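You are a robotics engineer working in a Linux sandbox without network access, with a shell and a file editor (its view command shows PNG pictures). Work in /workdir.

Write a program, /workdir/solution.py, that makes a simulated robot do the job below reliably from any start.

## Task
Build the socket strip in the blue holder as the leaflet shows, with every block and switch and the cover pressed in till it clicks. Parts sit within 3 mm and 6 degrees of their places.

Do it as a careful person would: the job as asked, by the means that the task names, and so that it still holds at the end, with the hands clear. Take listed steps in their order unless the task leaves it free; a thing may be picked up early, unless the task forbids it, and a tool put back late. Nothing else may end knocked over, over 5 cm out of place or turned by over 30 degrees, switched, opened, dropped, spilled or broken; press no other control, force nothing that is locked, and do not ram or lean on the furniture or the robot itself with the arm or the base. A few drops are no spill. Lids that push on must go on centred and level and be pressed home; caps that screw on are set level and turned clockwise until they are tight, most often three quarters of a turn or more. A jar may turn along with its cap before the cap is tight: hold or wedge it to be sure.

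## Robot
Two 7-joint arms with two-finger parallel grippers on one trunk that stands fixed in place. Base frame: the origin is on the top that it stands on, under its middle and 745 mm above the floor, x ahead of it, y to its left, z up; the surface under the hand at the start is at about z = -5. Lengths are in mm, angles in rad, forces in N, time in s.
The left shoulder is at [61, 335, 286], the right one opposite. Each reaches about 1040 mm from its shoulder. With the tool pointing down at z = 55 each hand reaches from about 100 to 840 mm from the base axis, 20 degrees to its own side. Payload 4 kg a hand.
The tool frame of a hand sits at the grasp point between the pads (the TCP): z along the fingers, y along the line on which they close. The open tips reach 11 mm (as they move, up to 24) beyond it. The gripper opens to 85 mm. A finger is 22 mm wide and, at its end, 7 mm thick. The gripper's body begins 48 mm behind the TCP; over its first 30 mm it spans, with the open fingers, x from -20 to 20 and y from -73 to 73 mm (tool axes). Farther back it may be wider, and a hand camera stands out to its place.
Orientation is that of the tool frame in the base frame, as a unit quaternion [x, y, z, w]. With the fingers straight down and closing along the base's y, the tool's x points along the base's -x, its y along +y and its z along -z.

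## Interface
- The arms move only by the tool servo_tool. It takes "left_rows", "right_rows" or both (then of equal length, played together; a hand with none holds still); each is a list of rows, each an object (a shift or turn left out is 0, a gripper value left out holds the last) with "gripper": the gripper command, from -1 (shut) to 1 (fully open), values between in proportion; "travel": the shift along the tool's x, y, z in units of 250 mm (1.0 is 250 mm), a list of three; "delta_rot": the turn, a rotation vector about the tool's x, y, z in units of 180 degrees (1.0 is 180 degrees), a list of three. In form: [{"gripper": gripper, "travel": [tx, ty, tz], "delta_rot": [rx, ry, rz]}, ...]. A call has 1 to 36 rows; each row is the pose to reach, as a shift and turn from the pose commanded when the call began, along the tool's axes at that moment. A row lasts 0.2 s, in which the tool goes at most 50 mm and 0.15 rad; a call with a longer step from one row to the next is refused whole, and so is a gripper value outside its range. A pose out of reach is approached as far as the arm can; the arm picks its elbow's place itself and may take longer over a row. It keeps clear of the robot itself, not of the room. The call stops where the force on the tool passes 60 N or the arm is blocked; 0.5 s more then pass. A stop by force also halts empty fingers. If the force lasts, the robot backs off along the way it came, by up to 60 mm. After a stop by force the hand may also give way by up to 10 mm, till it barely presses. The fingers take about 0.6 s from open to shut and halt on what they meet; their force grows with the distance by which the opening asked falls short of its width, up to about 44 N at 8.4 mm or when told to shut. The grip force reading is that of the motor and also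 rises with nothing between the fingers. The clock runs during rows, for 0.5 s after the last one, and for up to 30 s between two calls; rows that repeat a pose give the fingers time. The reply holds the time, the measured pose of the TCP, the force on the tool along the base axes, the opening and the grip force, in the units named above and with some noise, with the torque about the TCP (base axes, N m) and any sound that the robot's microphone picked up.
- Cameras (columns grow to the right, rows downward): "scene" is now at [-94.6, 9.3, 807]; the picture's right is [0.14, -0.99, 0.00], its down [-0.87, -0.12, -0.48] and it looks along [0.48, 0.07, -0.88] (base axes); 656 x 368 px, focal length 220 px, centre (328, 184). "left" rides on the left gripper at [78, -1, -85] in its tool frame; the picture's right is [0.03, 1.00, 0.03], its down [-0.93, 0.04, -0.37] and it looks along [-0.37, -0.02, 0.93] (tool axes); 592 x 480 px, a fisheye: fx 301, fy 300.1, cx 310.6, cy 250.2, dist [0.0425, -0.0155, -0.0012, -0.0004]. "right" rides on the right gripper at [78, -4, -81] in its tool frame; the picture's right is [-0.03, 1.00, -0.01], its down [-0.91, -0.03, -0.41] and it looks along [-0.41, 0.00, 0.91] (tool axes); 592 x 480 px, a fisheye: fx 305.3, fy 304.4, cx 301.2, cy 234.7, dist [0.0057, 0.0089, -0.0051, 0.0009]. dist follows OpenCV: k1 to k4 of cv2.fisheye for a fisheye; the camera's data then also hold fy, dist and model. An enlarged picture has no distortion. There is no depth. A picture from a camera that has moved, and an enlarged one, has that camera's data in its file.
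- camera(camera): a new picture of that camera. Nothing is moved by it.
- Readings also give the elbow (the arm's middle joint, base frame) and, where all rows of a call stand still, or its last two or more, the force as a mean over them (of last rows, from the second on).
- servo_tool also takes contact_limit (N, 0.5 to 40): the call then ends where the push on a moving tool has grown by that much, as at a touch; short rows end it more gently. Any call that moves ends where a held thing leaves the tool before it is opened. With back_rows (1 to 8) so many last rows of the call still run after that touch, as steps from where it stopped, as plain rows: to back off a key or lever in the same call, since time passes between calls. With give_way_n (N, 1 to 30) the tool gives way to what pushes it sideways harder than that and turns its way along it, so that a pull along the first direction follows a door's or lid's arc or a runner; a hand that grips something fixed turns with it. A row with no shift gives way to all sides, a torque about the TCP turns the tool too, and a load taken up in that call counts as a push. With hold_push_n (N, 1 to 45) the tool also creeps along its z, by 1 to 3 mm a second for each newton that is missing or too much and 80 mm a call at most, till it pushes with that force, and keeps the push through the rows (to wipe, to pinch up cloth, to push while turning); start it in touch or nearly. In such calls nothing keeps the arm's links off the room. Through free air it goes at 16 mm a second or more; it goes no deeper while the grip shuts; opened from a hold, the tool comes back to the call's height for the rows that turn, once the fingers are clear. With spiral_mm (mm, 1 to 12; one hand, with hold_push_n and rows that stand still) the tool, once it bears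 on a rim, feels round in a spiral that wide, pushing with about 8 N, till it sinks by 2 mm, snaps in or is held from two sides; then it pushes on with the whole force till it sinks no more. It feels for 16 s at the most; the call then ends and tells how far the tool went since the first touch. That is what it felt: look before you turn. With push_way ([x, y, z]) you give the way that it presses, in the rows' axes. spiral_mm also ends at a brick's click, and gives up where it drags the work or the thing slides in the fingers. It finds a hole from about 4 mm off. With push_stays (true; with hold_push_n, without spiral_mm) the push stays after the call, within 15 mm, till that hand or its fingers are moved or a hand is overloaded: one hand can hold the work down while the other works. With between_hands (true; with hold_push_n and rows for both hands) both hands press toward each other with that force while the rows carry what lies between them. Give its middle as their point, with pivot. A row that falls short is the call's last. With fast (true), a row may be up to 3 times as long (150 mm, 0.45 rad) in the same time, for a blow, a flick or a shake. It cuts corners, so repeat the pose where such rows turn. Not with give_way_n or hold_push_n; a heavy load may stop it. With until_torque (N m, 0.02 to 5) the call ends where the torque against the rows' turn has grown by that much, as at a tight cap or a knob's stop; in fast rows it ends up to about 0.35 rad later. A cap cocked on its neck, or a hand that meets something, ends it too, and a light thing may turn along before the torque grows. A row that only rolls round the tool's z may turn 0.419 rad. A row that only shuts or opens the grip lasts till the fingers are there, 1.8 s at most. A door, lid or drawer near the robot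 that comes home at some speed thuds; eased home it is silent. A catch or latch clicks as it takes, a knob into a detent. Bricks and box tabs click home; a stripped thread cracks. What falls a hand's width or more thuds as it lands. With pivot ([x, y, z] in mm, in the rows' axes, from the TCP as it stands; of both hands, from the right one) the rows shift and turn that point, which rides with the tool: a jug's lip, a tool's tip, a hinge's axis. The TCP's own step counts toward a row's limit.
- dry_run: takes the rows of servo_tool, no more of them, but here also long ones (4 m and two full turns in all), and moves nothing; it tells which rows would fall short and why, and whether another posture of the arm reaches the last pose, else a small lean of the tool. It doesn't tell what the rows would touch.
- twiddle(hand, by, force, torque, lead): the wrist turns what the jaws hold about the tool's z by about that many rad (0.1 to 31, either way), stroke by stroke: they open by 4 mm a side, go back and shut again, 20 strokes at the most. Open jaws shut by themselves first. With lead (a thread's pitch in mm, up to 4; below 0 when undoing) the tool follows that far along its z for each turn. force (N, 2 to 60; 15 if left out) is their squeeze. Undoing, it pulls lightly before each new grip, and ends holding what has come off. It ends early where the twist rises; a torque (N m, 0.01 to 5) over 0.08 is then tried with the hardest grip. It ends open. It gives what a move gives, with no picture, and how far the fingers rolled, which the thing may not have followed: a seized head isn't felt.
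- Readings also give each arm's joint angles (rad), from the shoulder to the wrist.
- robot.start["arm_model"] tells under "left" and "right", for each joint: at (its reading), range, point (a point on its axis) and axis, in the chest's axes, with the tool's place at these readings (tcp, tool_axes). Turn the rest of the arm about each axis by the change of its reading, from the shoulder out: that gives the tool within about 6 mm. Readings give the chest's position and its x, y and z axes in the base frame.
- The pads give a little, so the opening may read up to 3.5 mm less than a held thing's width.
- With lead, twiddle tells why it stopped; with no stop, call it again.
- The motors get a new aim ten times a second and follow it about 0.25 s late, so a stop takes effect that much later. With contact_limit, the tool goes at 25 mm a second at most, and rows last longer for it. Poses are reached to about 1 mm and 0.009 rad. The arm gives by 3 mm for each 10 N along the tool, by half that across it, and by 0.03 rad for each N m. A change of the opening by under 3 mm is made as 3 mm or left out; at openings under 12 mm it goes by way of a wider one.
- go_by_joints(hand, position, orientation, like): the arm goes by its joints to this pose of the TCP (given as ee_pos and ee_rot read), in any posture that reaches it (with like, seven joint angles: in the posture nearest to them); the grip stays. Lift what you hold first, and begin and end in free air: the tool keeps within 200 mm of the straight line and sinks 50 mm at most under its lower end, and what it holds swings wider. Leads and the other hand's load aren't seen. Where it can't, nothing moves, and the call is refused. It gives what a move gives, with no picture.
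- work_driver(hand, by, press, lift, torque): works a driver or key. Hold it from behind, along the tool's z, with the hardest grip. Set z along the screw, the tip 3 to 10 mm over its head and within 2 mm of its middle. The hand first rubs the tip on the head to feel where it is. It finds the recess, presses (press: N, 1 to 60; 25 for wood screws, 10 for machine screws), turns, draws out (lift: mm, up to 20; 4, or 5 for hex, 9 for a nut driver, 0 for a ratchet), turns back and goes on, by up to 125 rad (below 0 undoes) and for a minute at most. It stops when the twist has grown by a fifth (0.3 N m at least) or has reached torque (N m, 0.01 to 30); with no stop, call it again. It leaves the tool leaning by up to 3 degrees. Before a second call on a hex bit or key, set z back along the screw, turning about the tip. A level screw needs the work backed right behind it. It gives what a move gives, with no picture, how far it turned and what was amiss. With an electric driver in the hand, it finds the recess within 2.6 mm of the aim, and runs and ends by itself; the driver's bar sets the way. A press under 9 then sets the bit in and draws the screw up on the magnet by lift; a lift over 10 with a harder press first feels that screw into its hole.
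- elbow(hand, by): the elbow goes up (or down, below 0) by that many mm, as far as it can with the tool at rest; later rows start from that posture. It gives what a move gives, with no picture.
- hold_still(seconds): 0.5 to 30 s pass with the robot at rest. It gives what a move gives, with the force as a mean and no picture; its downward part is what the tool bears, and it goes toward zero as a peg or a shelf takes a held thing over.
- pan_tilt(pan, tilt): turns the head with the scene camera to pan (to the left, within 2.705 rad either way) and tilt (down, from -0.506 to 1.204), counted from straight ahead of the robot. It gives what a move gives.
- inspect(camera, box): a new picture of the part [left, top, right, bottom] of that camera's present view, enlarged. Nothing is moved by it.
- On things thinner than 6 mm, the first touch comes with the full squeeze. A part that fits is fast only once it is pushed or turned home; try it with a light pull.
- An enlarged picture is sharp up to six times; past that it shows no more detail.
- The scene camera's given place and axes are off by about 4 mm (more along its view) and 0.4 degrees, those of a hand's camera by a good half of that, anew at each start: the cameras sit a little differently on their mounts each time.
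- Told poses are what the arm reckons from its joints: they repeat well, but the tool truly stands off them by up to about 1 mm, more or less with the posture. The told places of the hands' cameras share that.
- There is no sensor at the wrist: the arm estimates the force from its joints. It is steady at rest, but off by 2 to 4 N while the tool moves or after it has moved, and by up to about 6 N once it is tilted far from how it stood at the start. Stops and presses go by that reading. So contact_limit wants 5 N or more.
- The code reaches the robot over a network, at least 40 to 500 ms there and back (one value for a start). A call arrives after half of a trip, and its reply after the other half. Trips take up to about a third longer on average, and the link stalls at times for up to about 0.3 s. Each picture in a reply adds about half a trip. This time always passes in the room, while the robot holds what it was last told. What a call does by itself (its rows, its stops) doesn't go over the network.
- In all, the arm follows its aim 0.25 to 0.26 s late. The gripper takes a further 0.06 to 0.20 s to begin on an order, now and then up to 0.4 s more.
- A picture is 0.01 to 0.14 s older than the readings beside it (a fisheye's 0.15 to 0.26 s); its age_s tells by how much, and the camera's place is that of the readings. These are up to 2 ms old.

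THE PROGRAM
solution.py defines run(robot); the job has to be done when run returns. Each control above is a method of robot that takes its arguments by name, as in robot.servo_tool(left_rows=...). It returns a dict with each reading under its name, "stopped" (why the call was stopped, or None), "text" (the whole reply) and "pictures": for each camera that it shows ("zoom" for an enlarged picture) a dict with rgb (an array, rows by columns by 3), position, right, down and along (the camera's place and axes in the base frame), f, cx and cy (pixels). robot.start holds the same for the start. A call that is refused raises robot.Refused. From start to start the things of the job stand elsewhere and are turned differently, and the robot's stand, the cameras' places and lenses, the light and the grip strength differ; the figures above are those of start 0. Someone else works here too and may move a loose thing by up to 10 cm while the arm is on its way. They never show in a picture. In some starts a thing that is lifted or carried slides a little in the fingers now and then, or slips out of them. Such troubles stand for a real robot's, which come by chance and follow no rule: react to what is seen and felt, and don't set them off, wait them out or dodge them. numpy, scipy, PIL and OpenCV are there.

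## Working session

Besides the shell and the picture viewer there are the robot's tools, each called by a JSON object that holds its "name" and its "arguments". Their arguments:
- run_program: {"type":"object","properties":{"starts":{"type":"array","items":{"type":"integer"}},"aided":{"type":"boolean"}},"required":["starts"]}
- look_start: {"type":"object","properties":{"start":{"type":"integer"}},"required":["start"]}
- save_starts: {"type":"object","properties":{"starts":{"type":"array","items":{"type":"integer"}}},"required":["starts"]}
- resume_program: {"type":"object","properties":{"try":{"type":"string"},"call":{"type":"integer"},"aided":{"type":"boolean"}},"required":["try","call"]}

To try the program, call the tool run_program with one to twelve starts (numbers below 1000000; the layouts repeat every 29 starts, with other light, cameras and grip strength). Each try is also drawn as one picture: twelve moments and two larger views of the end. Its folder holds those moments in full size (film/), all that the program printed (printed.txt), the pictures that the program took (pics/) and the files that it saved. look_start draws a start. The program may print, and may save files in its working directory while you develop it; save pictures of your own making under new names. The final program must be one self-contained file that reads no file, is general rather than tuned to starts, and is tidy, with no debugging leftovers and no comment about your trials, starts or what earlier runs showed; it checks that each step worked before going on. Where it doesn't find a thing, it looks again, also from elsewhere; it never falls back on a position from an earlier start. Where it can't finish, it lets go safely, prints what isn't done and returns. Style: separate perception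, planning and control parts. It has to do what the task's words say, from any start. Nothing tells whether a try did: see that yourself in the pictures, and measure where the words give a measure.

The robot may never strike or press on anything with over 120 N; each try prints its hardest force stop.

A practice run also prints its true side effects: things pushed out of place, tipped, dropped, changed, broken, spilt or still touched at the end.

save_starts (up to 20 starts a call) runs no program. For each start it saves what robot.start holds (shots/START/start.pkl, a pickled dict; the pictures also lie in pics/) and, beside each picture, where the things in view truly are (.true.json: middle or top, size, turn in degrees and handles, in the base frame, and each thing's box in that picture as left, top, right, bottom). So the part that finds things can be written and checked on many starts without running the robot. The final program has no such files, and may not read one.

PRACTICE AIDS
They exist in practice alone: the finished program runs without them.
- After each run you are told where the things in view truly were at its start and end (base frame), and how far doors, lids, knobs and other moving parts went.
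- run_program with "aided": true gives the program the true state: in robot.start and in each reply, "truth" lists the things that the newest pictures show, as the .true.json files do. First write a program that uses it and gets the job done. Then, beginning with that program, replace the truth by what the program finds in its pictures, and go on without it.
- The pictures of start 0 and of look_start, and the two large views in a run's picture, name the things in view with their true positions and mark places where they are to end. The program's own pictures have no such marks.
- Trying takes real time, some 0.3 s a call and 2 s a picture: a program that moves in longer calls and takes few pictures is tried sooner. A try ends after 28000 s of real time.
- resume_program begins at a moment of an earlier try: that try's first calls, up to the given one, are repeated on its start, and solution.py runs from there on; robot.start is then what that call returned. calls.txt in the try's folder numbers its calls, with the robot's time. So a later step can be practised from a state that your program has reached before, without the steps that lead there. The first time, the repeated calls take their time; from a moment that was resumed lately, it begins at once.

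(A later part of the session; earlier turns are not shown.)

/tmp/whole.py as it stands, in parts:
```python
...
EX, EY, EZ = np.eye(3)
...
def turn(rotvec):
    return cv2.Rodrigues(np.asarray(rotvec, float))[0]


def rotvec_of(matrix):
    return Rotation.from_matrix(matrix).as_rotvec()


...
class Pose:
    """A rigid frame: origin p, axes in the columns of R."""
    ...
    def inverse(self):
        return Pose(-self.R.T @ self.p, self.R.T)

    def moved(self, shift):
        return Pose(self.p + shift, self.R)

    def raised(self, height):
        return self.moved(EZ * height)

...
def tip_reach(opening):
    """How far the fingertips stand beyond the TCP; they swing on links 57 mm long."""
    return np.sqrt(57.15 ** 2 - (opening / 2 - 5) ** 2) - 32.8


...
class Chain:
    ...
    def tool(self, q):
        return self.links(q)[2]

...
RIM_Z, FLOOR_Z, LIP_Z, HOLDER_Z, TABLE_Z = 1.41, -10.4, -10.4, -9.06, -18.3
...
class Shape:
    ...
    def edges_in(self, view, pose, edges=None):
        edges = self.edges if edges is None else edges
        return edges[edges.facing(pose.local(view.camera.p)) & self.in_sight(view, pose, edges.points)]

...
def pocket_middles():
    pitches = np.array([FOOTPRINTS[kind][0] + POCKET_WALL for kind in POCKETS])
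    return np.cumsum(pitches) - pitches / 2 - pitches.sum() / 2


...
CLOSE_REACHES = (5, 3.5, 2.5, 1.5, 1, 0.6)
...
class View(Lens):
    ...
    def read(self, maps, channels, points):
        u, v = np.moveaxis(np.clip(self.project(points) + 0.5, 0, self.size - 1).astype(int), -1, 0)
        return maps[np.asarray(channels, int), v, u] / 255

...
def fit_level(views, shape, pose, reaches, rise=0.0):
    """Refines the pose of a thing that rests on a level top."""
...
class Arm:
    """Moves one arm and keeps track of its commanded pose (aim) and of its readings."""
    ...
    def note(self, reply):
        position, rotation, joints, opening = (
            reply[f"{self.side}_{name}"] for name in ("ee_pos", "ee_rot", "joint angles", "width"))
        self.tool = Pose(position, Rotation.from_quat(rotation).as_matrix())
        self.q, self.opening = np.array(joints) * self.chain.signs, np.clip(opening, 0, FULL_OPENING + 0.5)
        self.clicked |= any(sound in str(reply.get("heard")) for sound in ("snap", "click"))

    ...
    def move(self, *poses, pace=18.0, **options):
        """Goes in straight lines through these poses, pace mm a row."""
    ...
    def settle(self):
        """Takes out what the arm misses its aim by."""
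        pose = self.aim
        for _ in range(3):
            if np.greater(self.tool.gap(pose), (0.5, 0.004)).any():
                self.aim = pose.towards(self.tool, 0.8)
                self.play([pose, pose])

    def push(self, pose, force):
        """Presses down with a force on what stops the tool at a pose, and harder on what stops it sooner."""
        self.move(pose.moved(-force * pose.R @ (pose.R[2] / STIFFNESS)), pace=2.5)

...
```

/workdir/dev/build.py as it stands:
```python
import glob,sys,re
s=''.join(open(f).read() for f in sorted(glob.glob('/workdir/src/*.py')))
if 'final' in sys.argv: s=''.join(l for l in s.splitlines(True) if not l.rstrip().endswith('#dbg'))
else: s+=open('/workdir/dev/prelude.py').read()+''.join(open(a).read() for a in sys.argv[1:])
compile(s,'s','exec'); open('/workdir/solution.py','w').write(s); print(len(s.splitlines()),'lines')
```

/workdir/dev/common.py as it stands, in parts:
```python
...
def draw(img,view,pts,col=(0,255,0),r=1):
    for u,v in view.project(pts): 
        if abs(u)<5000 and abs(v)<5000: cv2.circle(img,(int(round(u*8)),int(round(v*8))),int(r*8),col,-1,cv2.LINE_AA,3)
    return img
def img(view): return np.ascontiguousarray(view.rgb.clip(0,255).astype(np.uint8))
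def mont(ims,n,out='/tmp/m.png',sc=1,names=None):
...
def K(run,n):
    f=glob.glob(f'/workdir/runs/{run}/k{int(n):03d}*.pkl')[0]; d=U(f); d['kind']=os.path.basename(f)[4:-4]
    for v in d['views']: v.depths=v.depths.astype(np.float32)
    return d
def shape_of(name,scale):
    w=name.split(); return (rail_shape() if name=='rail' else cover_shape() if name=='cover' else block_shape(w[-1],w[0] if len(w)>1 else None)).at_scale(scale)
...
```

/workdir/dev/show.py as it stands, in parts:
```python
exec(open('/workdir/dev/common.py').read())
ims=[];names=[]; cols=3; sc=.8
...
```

View /tmp/m.png

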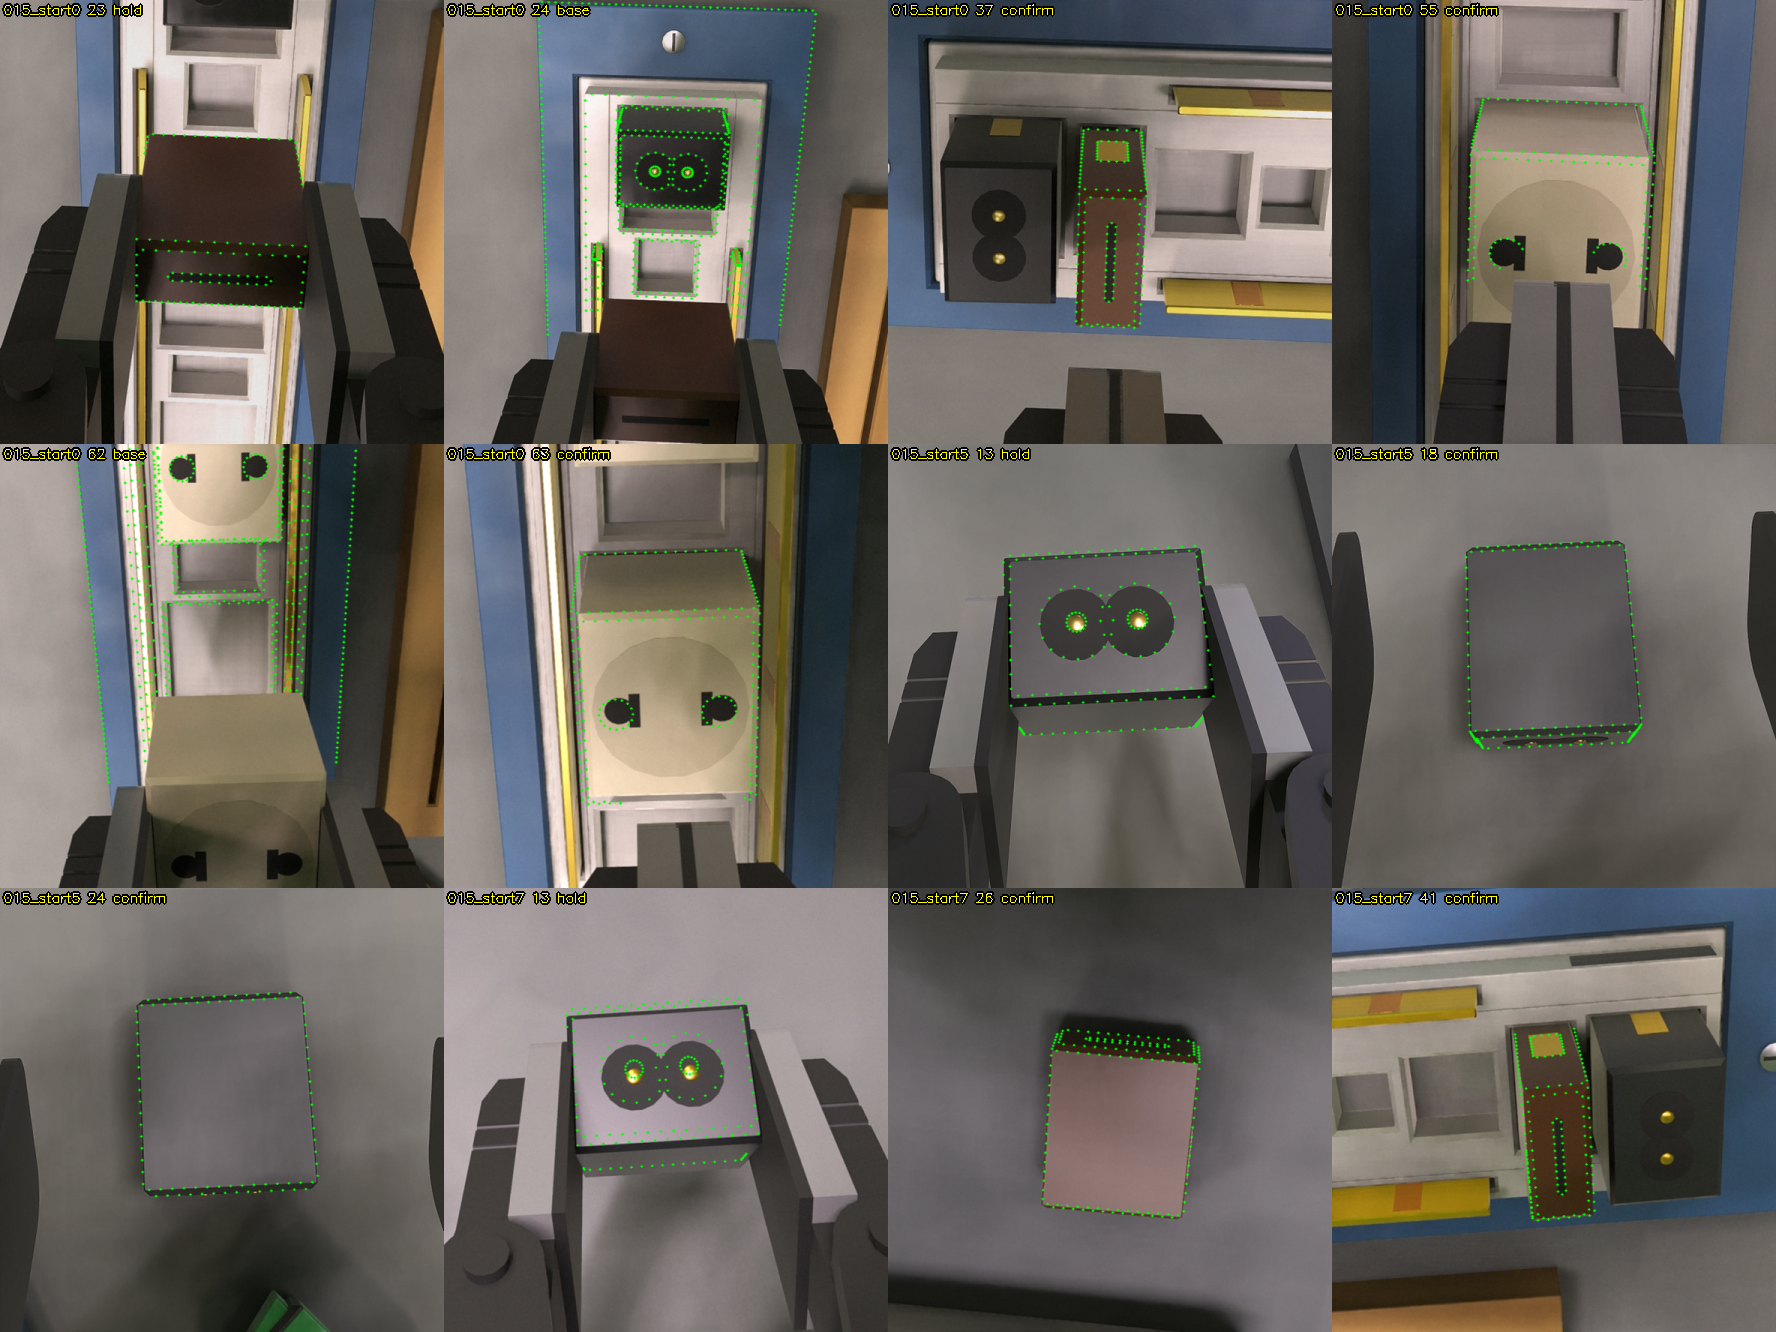

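```bash
cd /workdir && grep -E "press " runs/015_start0/log.txt | tail -n 8 | tr '\n' ' '; sed -n 678,688p runs/015_start0/calls.txt | tr '\n' ';'; cat > /tmp/exp.py <<'E'

def run(robot):
    a=Arm(robot,'left'); s=.938; base=Pose((271.36,382.82,11.81),turn(EZ*np.radians(-92.37)))
    top=base(np.array([pocket_middles()[9],0,FLOOR_Z+34])*s); R=a.tool.R
    low=EZ*tip_reach(0)-EX*11*np.sign(R[2,0]); tool=Pose(top-R@low,R); print(top,R[:,2],R[:,0])
    a.move(tool.raised(40)); a.move(tool.raised(12)); a.settle()
    for f in(-9,0,6,12,18,24,30,36,42):
        a.push(tool,f) if f>=0 else a.move(tool.raised(3),pace=2.5)
        r=robot.hold_still(seconds=.5); a.note(r); print(f,a.tool.p-tool.p,np.degrees(rotvec_of(a.tool.R@tool.R.T)),r['left_wrist_force'],r['left_wrist_torque'],a.clicked)
E
python dev/build.py /tmp/exp.py
```

```text
[319 345 c202] press left 0.0 [838 881 c446] press left 0.0 [933 976 c513] press left 0.0 [1046 1095 c577] press left 0.0 [1086 1138 c605] press left 7.0 [1135 1191 c639] press left 7.0 [1190 1256 c678] press right 0.0 [1205 1272 c691] press right 0.0 678 1190.1 s servo_tool;679 1190.9 s go_by_joints;680 1192.0 s servo_tool;681 1193.1 s hold_still;682 1193.1 s inspect;683 1194.2 s servo_tool;684 1196.4 s servo_tool;685 1197.3 s servo_tool;686 1198.3 s servo_tool;687 1199.2 s servo_tool;688 1201.4 s servo_tool;1969 lines
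```

{"name": "resume_program", "arguments": {"try": "015_start0", "call": 682}}

```text
start 0: the program crashed; ended at 1198 s after 2 calls; force stops 0; side effects: the hand isn't clear of ps socket9; picture: runs/016_start0/film.png
truly, at the start (base frame, mm): brass contact rail middle [342.0, 380.0, 8.0], turned -92.0 degrees; brass contact rail middle [374.0, 379.0, 8.0], turned -92.0 degrees; mains connector middle [399.0, 567.0, 5.0], turned -165.0 degrees; fuse carrier middle [393.0, 150.0, 0.0], turned -99.0 degrees; overload breaker middle [470.0, 101.0, 3.0], turned -153.0 degrees; pilot lamp middle [485.0, -109.0, 0.0], turned -103.0 degrees; red rocker switch middle [334.0, 207.0, 2.0], turned -47.0 degrees; outlet block middle [68.0, 111.0, 11.0], turned -10.0 degrees; yellow rocker switch middle [379.0, -64.0, 2.0], turned -51.0 degrees; outlet block middle [148.0, -165.0, 11.0], turned -98.0 degrees; green rocker switch middle [400.0, -137.0, 2.0], turned 53.0 degrees; outlet block middle [133.0, 141.0, 11.0], turned -52.0 degrees; blue rocker switch middle [465.0, 8.0, 2.0], turned 140.0 degrees; outlet block middle [225.0, -19.0, 11.0], turned -11.0 degrees; charger block middle [222.0, 77.0, 4.0], turned 39.0 degrees; socket strip cover middle [460.0, 321.0, 10.0], turned -88.0 degrees
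truly, at the end (base frame, mm): brass contact rail middle [251.0, 384.0, 12.0], turned -92.0 degrees; brass contact rail middle [293.0, 383.0, 12.0], turned -92.0 degrees; mains connector middle [277.0, 537.0, 18.0], turned -92.0 degrees; fuse carrier middle [277.0, 517.0, 18.0], turned 87.0 degrees; overload breaker middle [276.0, 499.0, 20.0], turned 88.0 degrees; pilot lamp middle [275.0, 480.0, 18.0], turned 178.0 degrees; red rocker switch middle [334.0, 207.0, 2.0], turned -47.0 degrees; outlet block middle [68.0, 111.0, 11.0], turned -10.0 degrees; yellow rocker switch middle [379.0, -64.0, 2.0], turned -51.0 degrees; outlet block middle [271.0, 376.0, 18.0], turned 88.0 degrees; green rocker switch middle [400.0, -137.0, 2.0], turned 53.0 degrees; outlet block middle [269.0, 317.0, 26.0], turned -92.0 degrees; blue rocker switch middle [465.0, 8.0, 2.0], turned 140.0 degrees; outlet block middle [273.0, 434.0, 18.0], turned 87.0 degrees; charger block middle [222.0, 77.0, 4.0], turned 39.0 degrees; socket strip cover middle [460.0, 321.0, 10.0], turned -88.0 degrees
[268.65 317.4   33.95] [ 0.24 -0.29 -0.93] [0.97 0.11 0.22]
Traceback (most recent call last):
  File "solution.py", line 1966, in run
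    a.move(tool.raised(40)); a.move(tool.raised(12)); a.settle()
    ~~~~~~^^^^^^^^^^^^^^^^^
  File "solution.py", line 1570, in move
    self.play(rows, **options)
    ~~~~~~~~~^^^^^^^^^^^^^^^^^
  File "solution.py", line 1554, in play
    self.conclude(reply, batch[-1])
    ~~~~~~~~~~~~~^^^^^^^^^^^^^^^^^^
  File "solution.py", line 1561, in conclude
    raise Setback(f"the {self.side} arm fell short: {reply['stopped'] or 'out of reach'}")
<run_path>.Setback: the left arm fell short: stopped in row 18 (right hand): the arm was blocked (hand on the other arm); the commanded pose is now the measured one
```

```bash
cd /workdir && sed -i "s/'left'/'right'/; s/left_wrist/right_wrist/g; s/-EX\*11\*np.sign(R\[2,0\])//" /tmp/exp.py && python dev/build.py /tmp/exp.py
```

```text
1969 lines
```

{"name": "resume_program", "arguments": {"try": "015_start0", "call": 682}}

```text
start 0: the program ran to its end; ended at 1212 s after 21 calls; force stops 0; side effects: ps socket9 is still touched; picture: runs/017_start0/film.png
truly, at the start (base frame, mm): brass contact rail middle [342.0, 380.0, 8.0], turned -92.0 degrees; brass contact rail middle [374.0, 379.0, 8.0], turned -92.0 degrees; mains connector middle [399.0, 567.0, 5.0], turned -165.0 degrees; fuse carrier middle [393.0, 150.0, 0.0], turned -99.0 degrees; overload breaker middle [470.0, 101.0, 3.0], turned -153.0 degrees; pilot lamp middle [485.0, -109.0, 0.0], turned -103.0 degrees; red rocker switch middle [334.0, 207.0, 2.0], turned -47.0 degrees; outlet block middle [68.0, 111.0, 11.0], turned -10.0 degrees; yellow rocker switch middle [379.0, -64.0, 2.0], turned -51.0 degrees; outlet block middle [148.0, -165.0, 11.0], turned -98.0 degrees; green rocker switch middle [400.0, -137.0, 2.0], turned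 53.0 degrees; outlet block middle [133.0, 141.0, 11.0], turned -52.0 degrees; blue rocker switch middle [465.0, 8.0, 2.0], turned 140.0 degrees; outlet block middle [225.0, -19.0, 11.0], turned -11.0 degrees; charger block middle [222.0, 77.0, 4.0], turned 39.0 degrees; socket strip cover middle [460.0, 321.0, 10.0], turned -88.0 degrees
truly, at the end (base frame, mm): brass contact rail middle [251.0, 384.0, 11.0], turned -92.0 degrees; brass contact rail middle [293.0, 383.0, 11.0], turned -92.0 degrees; mains connector middle [278.0, 538.0, 18.0], turned -92.0 degrees; fuse carrier middle [277.0, 517.0, 18.0], turned 87.0 degrees; overload breaker middle [276.0, 499.0, 20.0], turned 88.0 degrees; pilot lamp middle [275.0, 481.0, 18.0], turned 178.0 degrees; red rocker switch middle [334.0, 207.0, 2.0], turned -47.0 degrees; outlet block middle [68.0, 111.0, 11.0], turned -10.0 degrees; yellow rocker switch middle [379.0, -64.0, 2.0], turned -51.0 degrees; outlet block middle [271.0, 376.0, 18.0], turned 88.0 degrees; green rocker switch middle [400.0, -137.0, 2.0], turned 53.0 degrees; outlet block middle [269.0, 318.0, 22.0], turned -92.0 degrees; blue rocker switch middle [465.0, 8.0, 2.0], turned 140.0 degrees; outlet block middle [274.0, 434.0, 18.0], turned 87.0 degrees; charger block middle [222.0, 77.0, 4.0], turned 39.0 degrees; socket strip cover middle [460.0, 321.0, 10.0], turned -88.0 degrees
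[268.65 317.4   33.95] [-0.  0. -1.] [0.04 1.   0.  ]
-9 [0.21 0.33 6.82] [0. 0. 0.] [0.1, -0.5, 7.1] [-0.09, 0.0, 0.12] False
0 [0.41 0.53 6.12] [0. 0. 0.] [-2.1, -2.3, 10.9] [-0.01, -0.19, 0.07] False
6 [0.21 0.63 5.82] [ 0.08 -0.08 -0.  ] [-0.9, -3.3, 12.8] [-0.02, -0.1, 0.08] False
12 [0.41 0.43 4.82] [0. 0. 0.] [-1.3, -4.4, 13.8] [-0.04, -0.13, 0.11] False
18 [0.31 0.43 4.72] [ 0.08 -0.08 -0.  ] [-1.6, -5.4, 16.3] [-0.11, -0.11, 0.1] False
24 [0.61 0.63 4.42] [ 0.08 -0.08 -0.  ] [-1.7, -6.5, 18.7] [-0.15, -0.1, 0.12] False
30 [0.81 0.63 4.22] [-0.08 -0.08 -0.  ] [-2.0, -7.1, 20.3] [-0.19, -0.09, 0.12] False
36 [1.11 1.03 3.72] [-0.08 -0.08 -0.  ] [-2.1, -8.1, 22.5] [-0.25, -0.06, 0.11] False
42 [1.21 0.83 3.52] [ 0.16 -0.   -0.  ] [-2.6, -8.2, 22.6] [-0.17, -0.1, 0.1] False
```

```bash
cd /workdir && cat > /tmp/exp.py <<'E'

def run(robot):
    a=Arm(robot,'right'); s=.938; base=Pose((271.36,382.82,11.81),turn(EZ*np.radians(-92.37)))
    top=base(np.array([pocket_middles()[9],0,FLOOR_Z+34])*s); R=a.tool.R
    low=EZ*tip_reach(0); tool=Pose(top-R@low,R)
    a.move(tool.raised(40)); a.move(tool.raised(12)); a.settle()
    def show(f,r): a.note(r); print(f,r['time'],a.tool.p-tool.p,np.degrees(rotvec_of(a.tool.R@tool.R.T)),r['right_wrist_force'],a.clicked,r['stopped'])
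    for f in(15,30,30,45,45):
        r=robot.servo_tool(right_rows=[{}]*5,hold_push_n=f); show(f,r)
    print(r['text'])
    show('still',robot.hold_still(seconds=.5))
    show('row',robot.servo_tool(right_rows=[{'travel':[0,0,.004]}]))
    show('row',robot.servo_tool(right_rows=[{'travel':[0,0,.016]}]))
    show('up40',robot.servo_tool(right_rows=[{'travel':[0,0,-.08]},{'travel':[0,0,-.16]}]))
E
python dev/build.py /tmp/exp.py
```

```text
1974 lines
```

{"name": "resume_program", "arguments": {"try": "015_start0", "call": 682}}

```text
start 0: the program ran to its end; ended at 1206 s after 12 calls; force stops 0; side effects: the hand isn't clear of ps socket9; picture: runs/018_start0/film.png
truly, at the start (base frame, mm): brass contact rail middle [342.0, 380.0, 8.0], turned -92.0 degrees; brass contact rail middle [374.0, 379.0, 8.0], turned -92.0 degrees; mains connector middle [399.0, 567.0, 5.0], turned -165.0 degrees; fuse carrier middle [393.0, 150.0, 0.0], turned -99.0 degrees; overload breaker middle [470.0, 101.0, 3.0], turned -153.0 degrees; pilot lamp middle [485.0, -109.0, 0.0], turned -103.0 degrees; red rocker switch middle [334.0, 207.0, 2.0], turned -47.0 degrees; outlet block middle [68.0, 111.0, 11.0], turned -10.0 degrees; yellow rocker switch middle [379.0, -64.0, 2.0], turned -51.0 degrees; outlet block middle [148.0, -165.0, 11.0], turned -98.0 degrees; green rocker switch middle [400.0, -137.0, 2.0], turned 53.0 degrees; outlet block middle [133.0, 141.0, 11.0], turned -52.0 degrees; blue rocker switch middle [465.0, 8.0, 2.0], turned 140.0 degrees; outlet block middle [225.0, -19.0, 11.0], turned -11.0 degrees; charger block middle [222.0, 77.0, 4.0], turned 39.0 degrees; socket strip cover middle [460.0, 321.0, 10.0], turned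 -88.0 degrees
truly, at the end (base frame, mm): brass contact rail middle [251.0, 384.0, 12.0], turned -92.0 degrees; brass contact rail middle [293.0, 383.0, 12.0], turned -92.0 degrees; mains connector middle [278.0, 537.0, 18.0], turned -92.0 degrees; fuse carrier middle [277.0, 517.0, 18.0], turned 87.0 degrees; overload breaker middle [277.0, 499.0, 20.0], turned 88.0 degrees; pilot lamp middle [276.0, 481.0, 18.0], turned 178.0 degrees; red rocker switch middle [334.0, 207.0, 2.0], turned -47.0 degrees; outlet block middle [68.0, 111.0, 11.0], turned -10.0 degrees; yellow rocker switch middle [379.0, -64.0, 2.0], turned -51.0 degrees; outlet block middle [271.0, 376.0, 18.0], turned 88.0 degrees; green rocker switch middle [400.0, -137.0, 2.0], turned 53.0 degrees; outlet block middle [269.0, 318.0, 18.0], turned -92.0 degrees; blue rocker switch middle [465.0, 8.0, 2.0], turned 140.0 degrees; outlet block middle [274.0, 434.0, 18.0], turned 87.0 degrees; charger block middle [222.0, 77.0, 4.0], turned 39.0 degrees; socket strip cover middle [460.0, 321.0, 10.0], turned -88.0 degrees
15 1196.6 [0.21 0.33 5.22] [ 0.08 -0.08 -0.  ] [-1.2, -4.0, 12.3] False None
30 1198.2 [ 0.21  0.73 -0.68] [-0.08  0.08  0.  ] [-5.3, -13.0, 28.6] True None
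30 1199.8 [ 0.31  0.83 -0.68] [-0.08  0.08  0.  ] [-5.4, -13.7, 29.8] True None
45 1201.3 [ 0.41  0.93 -0.88] [-0.08 -0.08 -0.  ] [-7.0, -20.7, 44.7] True None
45 1202.8 [ 0.51  0.93 -0.88] [-0.08 -0.08 -0.  ] [-6.8, -20.7, 44.6] True None
time: 1202.8
left_ee_pos: [184.2, 585.5, 334.7]
left_ee_rot: [0.981, 0.039, 0.115, 0.152]
left_wrist_force: [0.1, -0.1, 0.2]
left_mean force: [0.08, -0.05, 0.21]
left_wrist_torque: [0.2, -0.04, -0.31]
left_width: 0.0
left_gripper_force: 35.0
left_joint angles: [-1.398, 0.106, 0.035, 1.73, -0.283, 1.571, 1.391]
left_elbow: [62.0, 375.0, 703.9]
right_ee_pos: [269.2, 318.3, 57.2]
right_ee_rot: [0.72, 0.694, 0.0, 0.0]
right_wrist_force: [-6.8, -20.7, 44.6]
right_mean force: [-6.9, -20.82, 44.97]
right_wrist_torque: [-0.47, -0.08, 0.27]
right_width: 0.0
right_gripper_force: 33.7
right_joint angles: [1.255, 1.136, -0.005, 0.745, 0.005, 1.26, 0.276]
right_elbow: [183.9, 30.8, 463.0]
right joints allow a turn about the tool's z of: [3.665, -2.967]
chest position: [-0.1, 0.0, 285.9]
chest axes: [[1.0, 0.0, 0.0004], [0.0, 1.0, 0.0004], [-0.0004, -0.0004, 1.0]]
head pan, tilt: [0.141, 1.066]
still 1203.9 [ 0.61  0.93 -0.88] [-0.08 -0.08 -0.  ] [-7.0, -20.5, 44.7] True None
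row 1204.6 [ 0.61  0.93 -0.98] [-0.08 -0.08 -0.  ] [-7.0, -21.4, 46.0] True None
row 1205.4 [ 0.61  0.93 -0.98] [-0.08 -0.08 -0.  ] [-8.0, -24.0, 51.5] True None
up40 1206.3 [-0.59  0.43  1.22] [0. 0. 0.] [0.2, -0.9, -0.5] True None
```

```bash
cd /workdir && cat > /tmp/exp.py <<'E'

def run(robot):
    a=Arm(robot,'right'); s=.938; base=Pose((271.36,382.82,11.81),turn(EZ*np.radians(-92.37)))
    top=base(np.array([pocket_middles()[9],0,FLOOR_Z+34])*s); R=a.tool.R
    low=EZ*tip_reach(0); tool=Pose(top-R@low,R)
    a.move(tool.raised(40)); a.move(tool.raised(12)); a.settle()
    def show(f,r): a.note(r); print(f,r['time'],a.tool.p-tool.p,np.degrees(rotvec_of(a.tool.R@tool.R.T)),r['right_wrist_force'],a.clicked,r['stopped']); return np.array(r['right_wrist_force'])
    F0=F=show('free',robot.hold_still(seconds=.5))
    for k in range(12):
        F=F-F0; step=np.array([F[0]/5,F[1]/5,-4]); a.move(a.aim.moved(step),pace=2.5); F=show(a.aim.p-tool.p,robot.hold_still(seconds=.5))
    a.move(tool.raised(5)); show('free',robot.hold_still(seconds=.5))
    try:
      for f in(15,30,45):
        r=robot.servo_tool(right_rows=[{}]*8,hold_push_n=f,give_way_n=2); show(f,r)
    except robot.Refused as e: print(e)
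E
python dev/build.py /tmp/exp.py
```

```text
1975 lines
```

{"name": "resume_program", "arguments": {"try": "015_start0", "call": 682}}

```text
start 0: the program ran to its end; ended at 1230 s after 33 calls; force stops 0; side effects: ps socket9 is still touched; picture: runs/019_start0/film.png
truly, at the start (base frame, mm): brass contact rail middle [342.0, 380.0, 8.0], turned -92.0 degrees; brass contact rail middle [374.0, 379.0, 8.0], turned -92.0 degrees; mains connector middle [399.0, 567.0, 5.0], turned -165.0 degrees; fuse carrier middle [393.0, 150.0, 0.0], turned -99.0 degrees; overload breaker middle [470.0, 101.0, 3.0], turned -153.0 degrees; pilot lamp middle [485.0, -109.0, 0.0], turned -103.0 degrees; red rocker switch middle [334.0, 207.0, 2.0], turned -47.0 degrees; outlet block middle [68.0, 111.0, 11.0], turned -10.0 degrees; yellow rocker switch middle [379.0, -64.0, 2.0], turned -51.0 degrees; outlet block middle [148.0, -165.0, 11.0], turned -98.0 degrees; green rocker switch middle [400.0, -137.0, 2.0], turned 53.0 degrees; outlet block middle [133.0, 141.0, 11.0], turned -52.0 degrees; blue rocker switch middle [465.0, 8.0, 2.0], turned 140.0 degrees; outlet block middle [225.0, -19.0, 11.0], turned -11.0 degrees; charger block middle [222.0, 77.0, 4.0], turned 39.0 degrees; socket strip cover middle [460.0, 321.0, 10.0], turned -88.0 degrees
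truly, at the end (base frame, mm): brass contact rail middle [251.0, 384.0, 12.0], turned -92.0 degrees; brass contact rail middle [293.0, 382.0, 12.0], turned -92.0 degrees; mains connector middle [278.0, 537.0, 18.0], turned -92.0 degrees; fuse carrier middle [277.0, 517.0, 18.0], turned 87.0 degrees; overload breaker middle [276.0, 499.0, 20.0], turned 88.0 degrees; pilot lamp middle [275.0, 480.0, 18.0], turned 178.0 degrees; red rocker switch middle [334.0, 207.0, 2.0], turned -47.0 degrees; outlet block middle [68.0, 111.0, 11.0], turned -10.0 degrees; yellow rocker switch middle [379.0, -64.0, 2.0], turned -51.0 degrees; outlet block middle [271.0, 376.0, 18.0], turned 88.0 degrees; green rocker switch middle [400.0, -137.0, 2.0], turned 53.0 degrees; outlet block middle [269.0, 317.0, 18.0], turned -92.0 degrees; blue rocker switch middle [465.0, 8.0, 2.0], turned 140.0 degrees; outlet block middle [274.0, 434.0, 18.0], turned 87.0 degrees; charger block middle [222.0, 77.0, 4.0], turned 39.0 degrees; socket strip cover middle [460.0, 321.0, 10.0], turned -88.0 degrees
free 1196.0 [-0.19  0.23 11.92] [ 0.16 -0.   -0.  ] [-0.6, -2.0, -0.4] False None
[0. 0. 8.] 1198.0 [-0.09  0.13  8.02] [ 0.16 -0.   -0.  ] [-1.1, -1.3, -0.5] False None
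[-0.1   0.14  4.  ] 1200.0 [0.11 0.43 6.92] [0. 0. 0.] [-1.4, -1.9, 3.9] False None
[-0.26  0.16  0.  ] 1202.0 [0.11 0.73 6.12] [ 0.08 -0.08 -0.  ] [-1.4, -2.6, 8.0] False None
[-0.42  0.04 -4.  ] 1204.1 [0.11 0.83 5.22] [ 0.08 -0.08 -0.  ] [-2.0, -4.5, 12.3] False None
[-0.7  -0.46 -8.  ] 1206.1 [0.41 0.73 4.72] [ 0.24 -0.09 -0.  ] [-2.9, -4.3, 16.3] False None
[ -1.16  -0.92 -12.  ] 1208.1 [0.21 0.83 3.92] [ 0.16 -0.17 -0.  ] [-2.4, -5.7, 20.0] False None
[ -1.52  -1.66 -16.  ] 1210.1 [0.41 0.73 3.42] [ 0.32 -0.17 -0.  ] [-2.6, -6.9, 23.8] False None
[ -1.92  -2.64 -20.  ] 1212.1 [ 0.11  0.53 -0.68] [ 0.48 -0.33 -0.  ] [-1.8, -5.2, 26.2] True None
[ -2.16  -3.28 -24.  ] 1214.1 [ 0.11  0.63 -0.78] [ 0.56 -0.42 -0.  ] [-2.4, -7.5, 31.2] True None
[ -2.52  -4.38 -28.  ] 1216.1 [ 0.21  0.53 -0.88] [ 0.56 -0.42 -0.  ] [-3.2, -8.3, 36.0] True None
[ -3.04  -5.64 -32.  ] 1218.3 [ 0.11  0.43 -0.88] [ 0.96 -0.5  -0.  ] [-1.9, -7.8, 39.1] True None
[ -3.3  -6.8 -36. ] 1220.5 [ 0.11  0.33 -0.98] [ 0.96 -0.67 -0.  ] [-1.1, -6.9, 43.5] True None
free 1222.8 [-0.49  0.03  5.12] [0. 0. 0.] [-0.4, -1.6, -0.2] True None
15 1225.0 [-0.09  0.63 -0.58] [-0.39  0.57  0.  ] [-1.2, -4.6, 13.6] True None
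30 1227.1 [-0.19  0.43 -0.78] [0. 0. 0.] [-0.1, -2.1, 29.6] True None
45 1229.8 [-0.39 -0.17 -0.58] [ 0.16 -0.   -0.  ] [-1.4, -3.0, 1.9] True stopped in row 8 (right hand): the arm was blocked; the commanded pose is now the measured one
```

```bash
cd /workdir && cat > /tmp/t.py <<'E'
exec(open('/workdir/dev/common.py').read())
ims=[]
for n in(52,53,57,61):
    d=K('015_start0',n); v=d['views'][0]; e=d['extra']
    if d['kind']=='hold': sh,h=e; p=v.tool@h.inverse()
    else: sh=shape_of(e[0],e[2]); p=fit_level([v],sh,e[1],CLOSE_REACHES)[0]
    ims.append(draw(img(v),v,p(sh.edges_in(v,p).points[::2]),r=.8))
mont(ims,2,sc=1.2)
E
python /tmp/t.py
```

```text
(no output)
```

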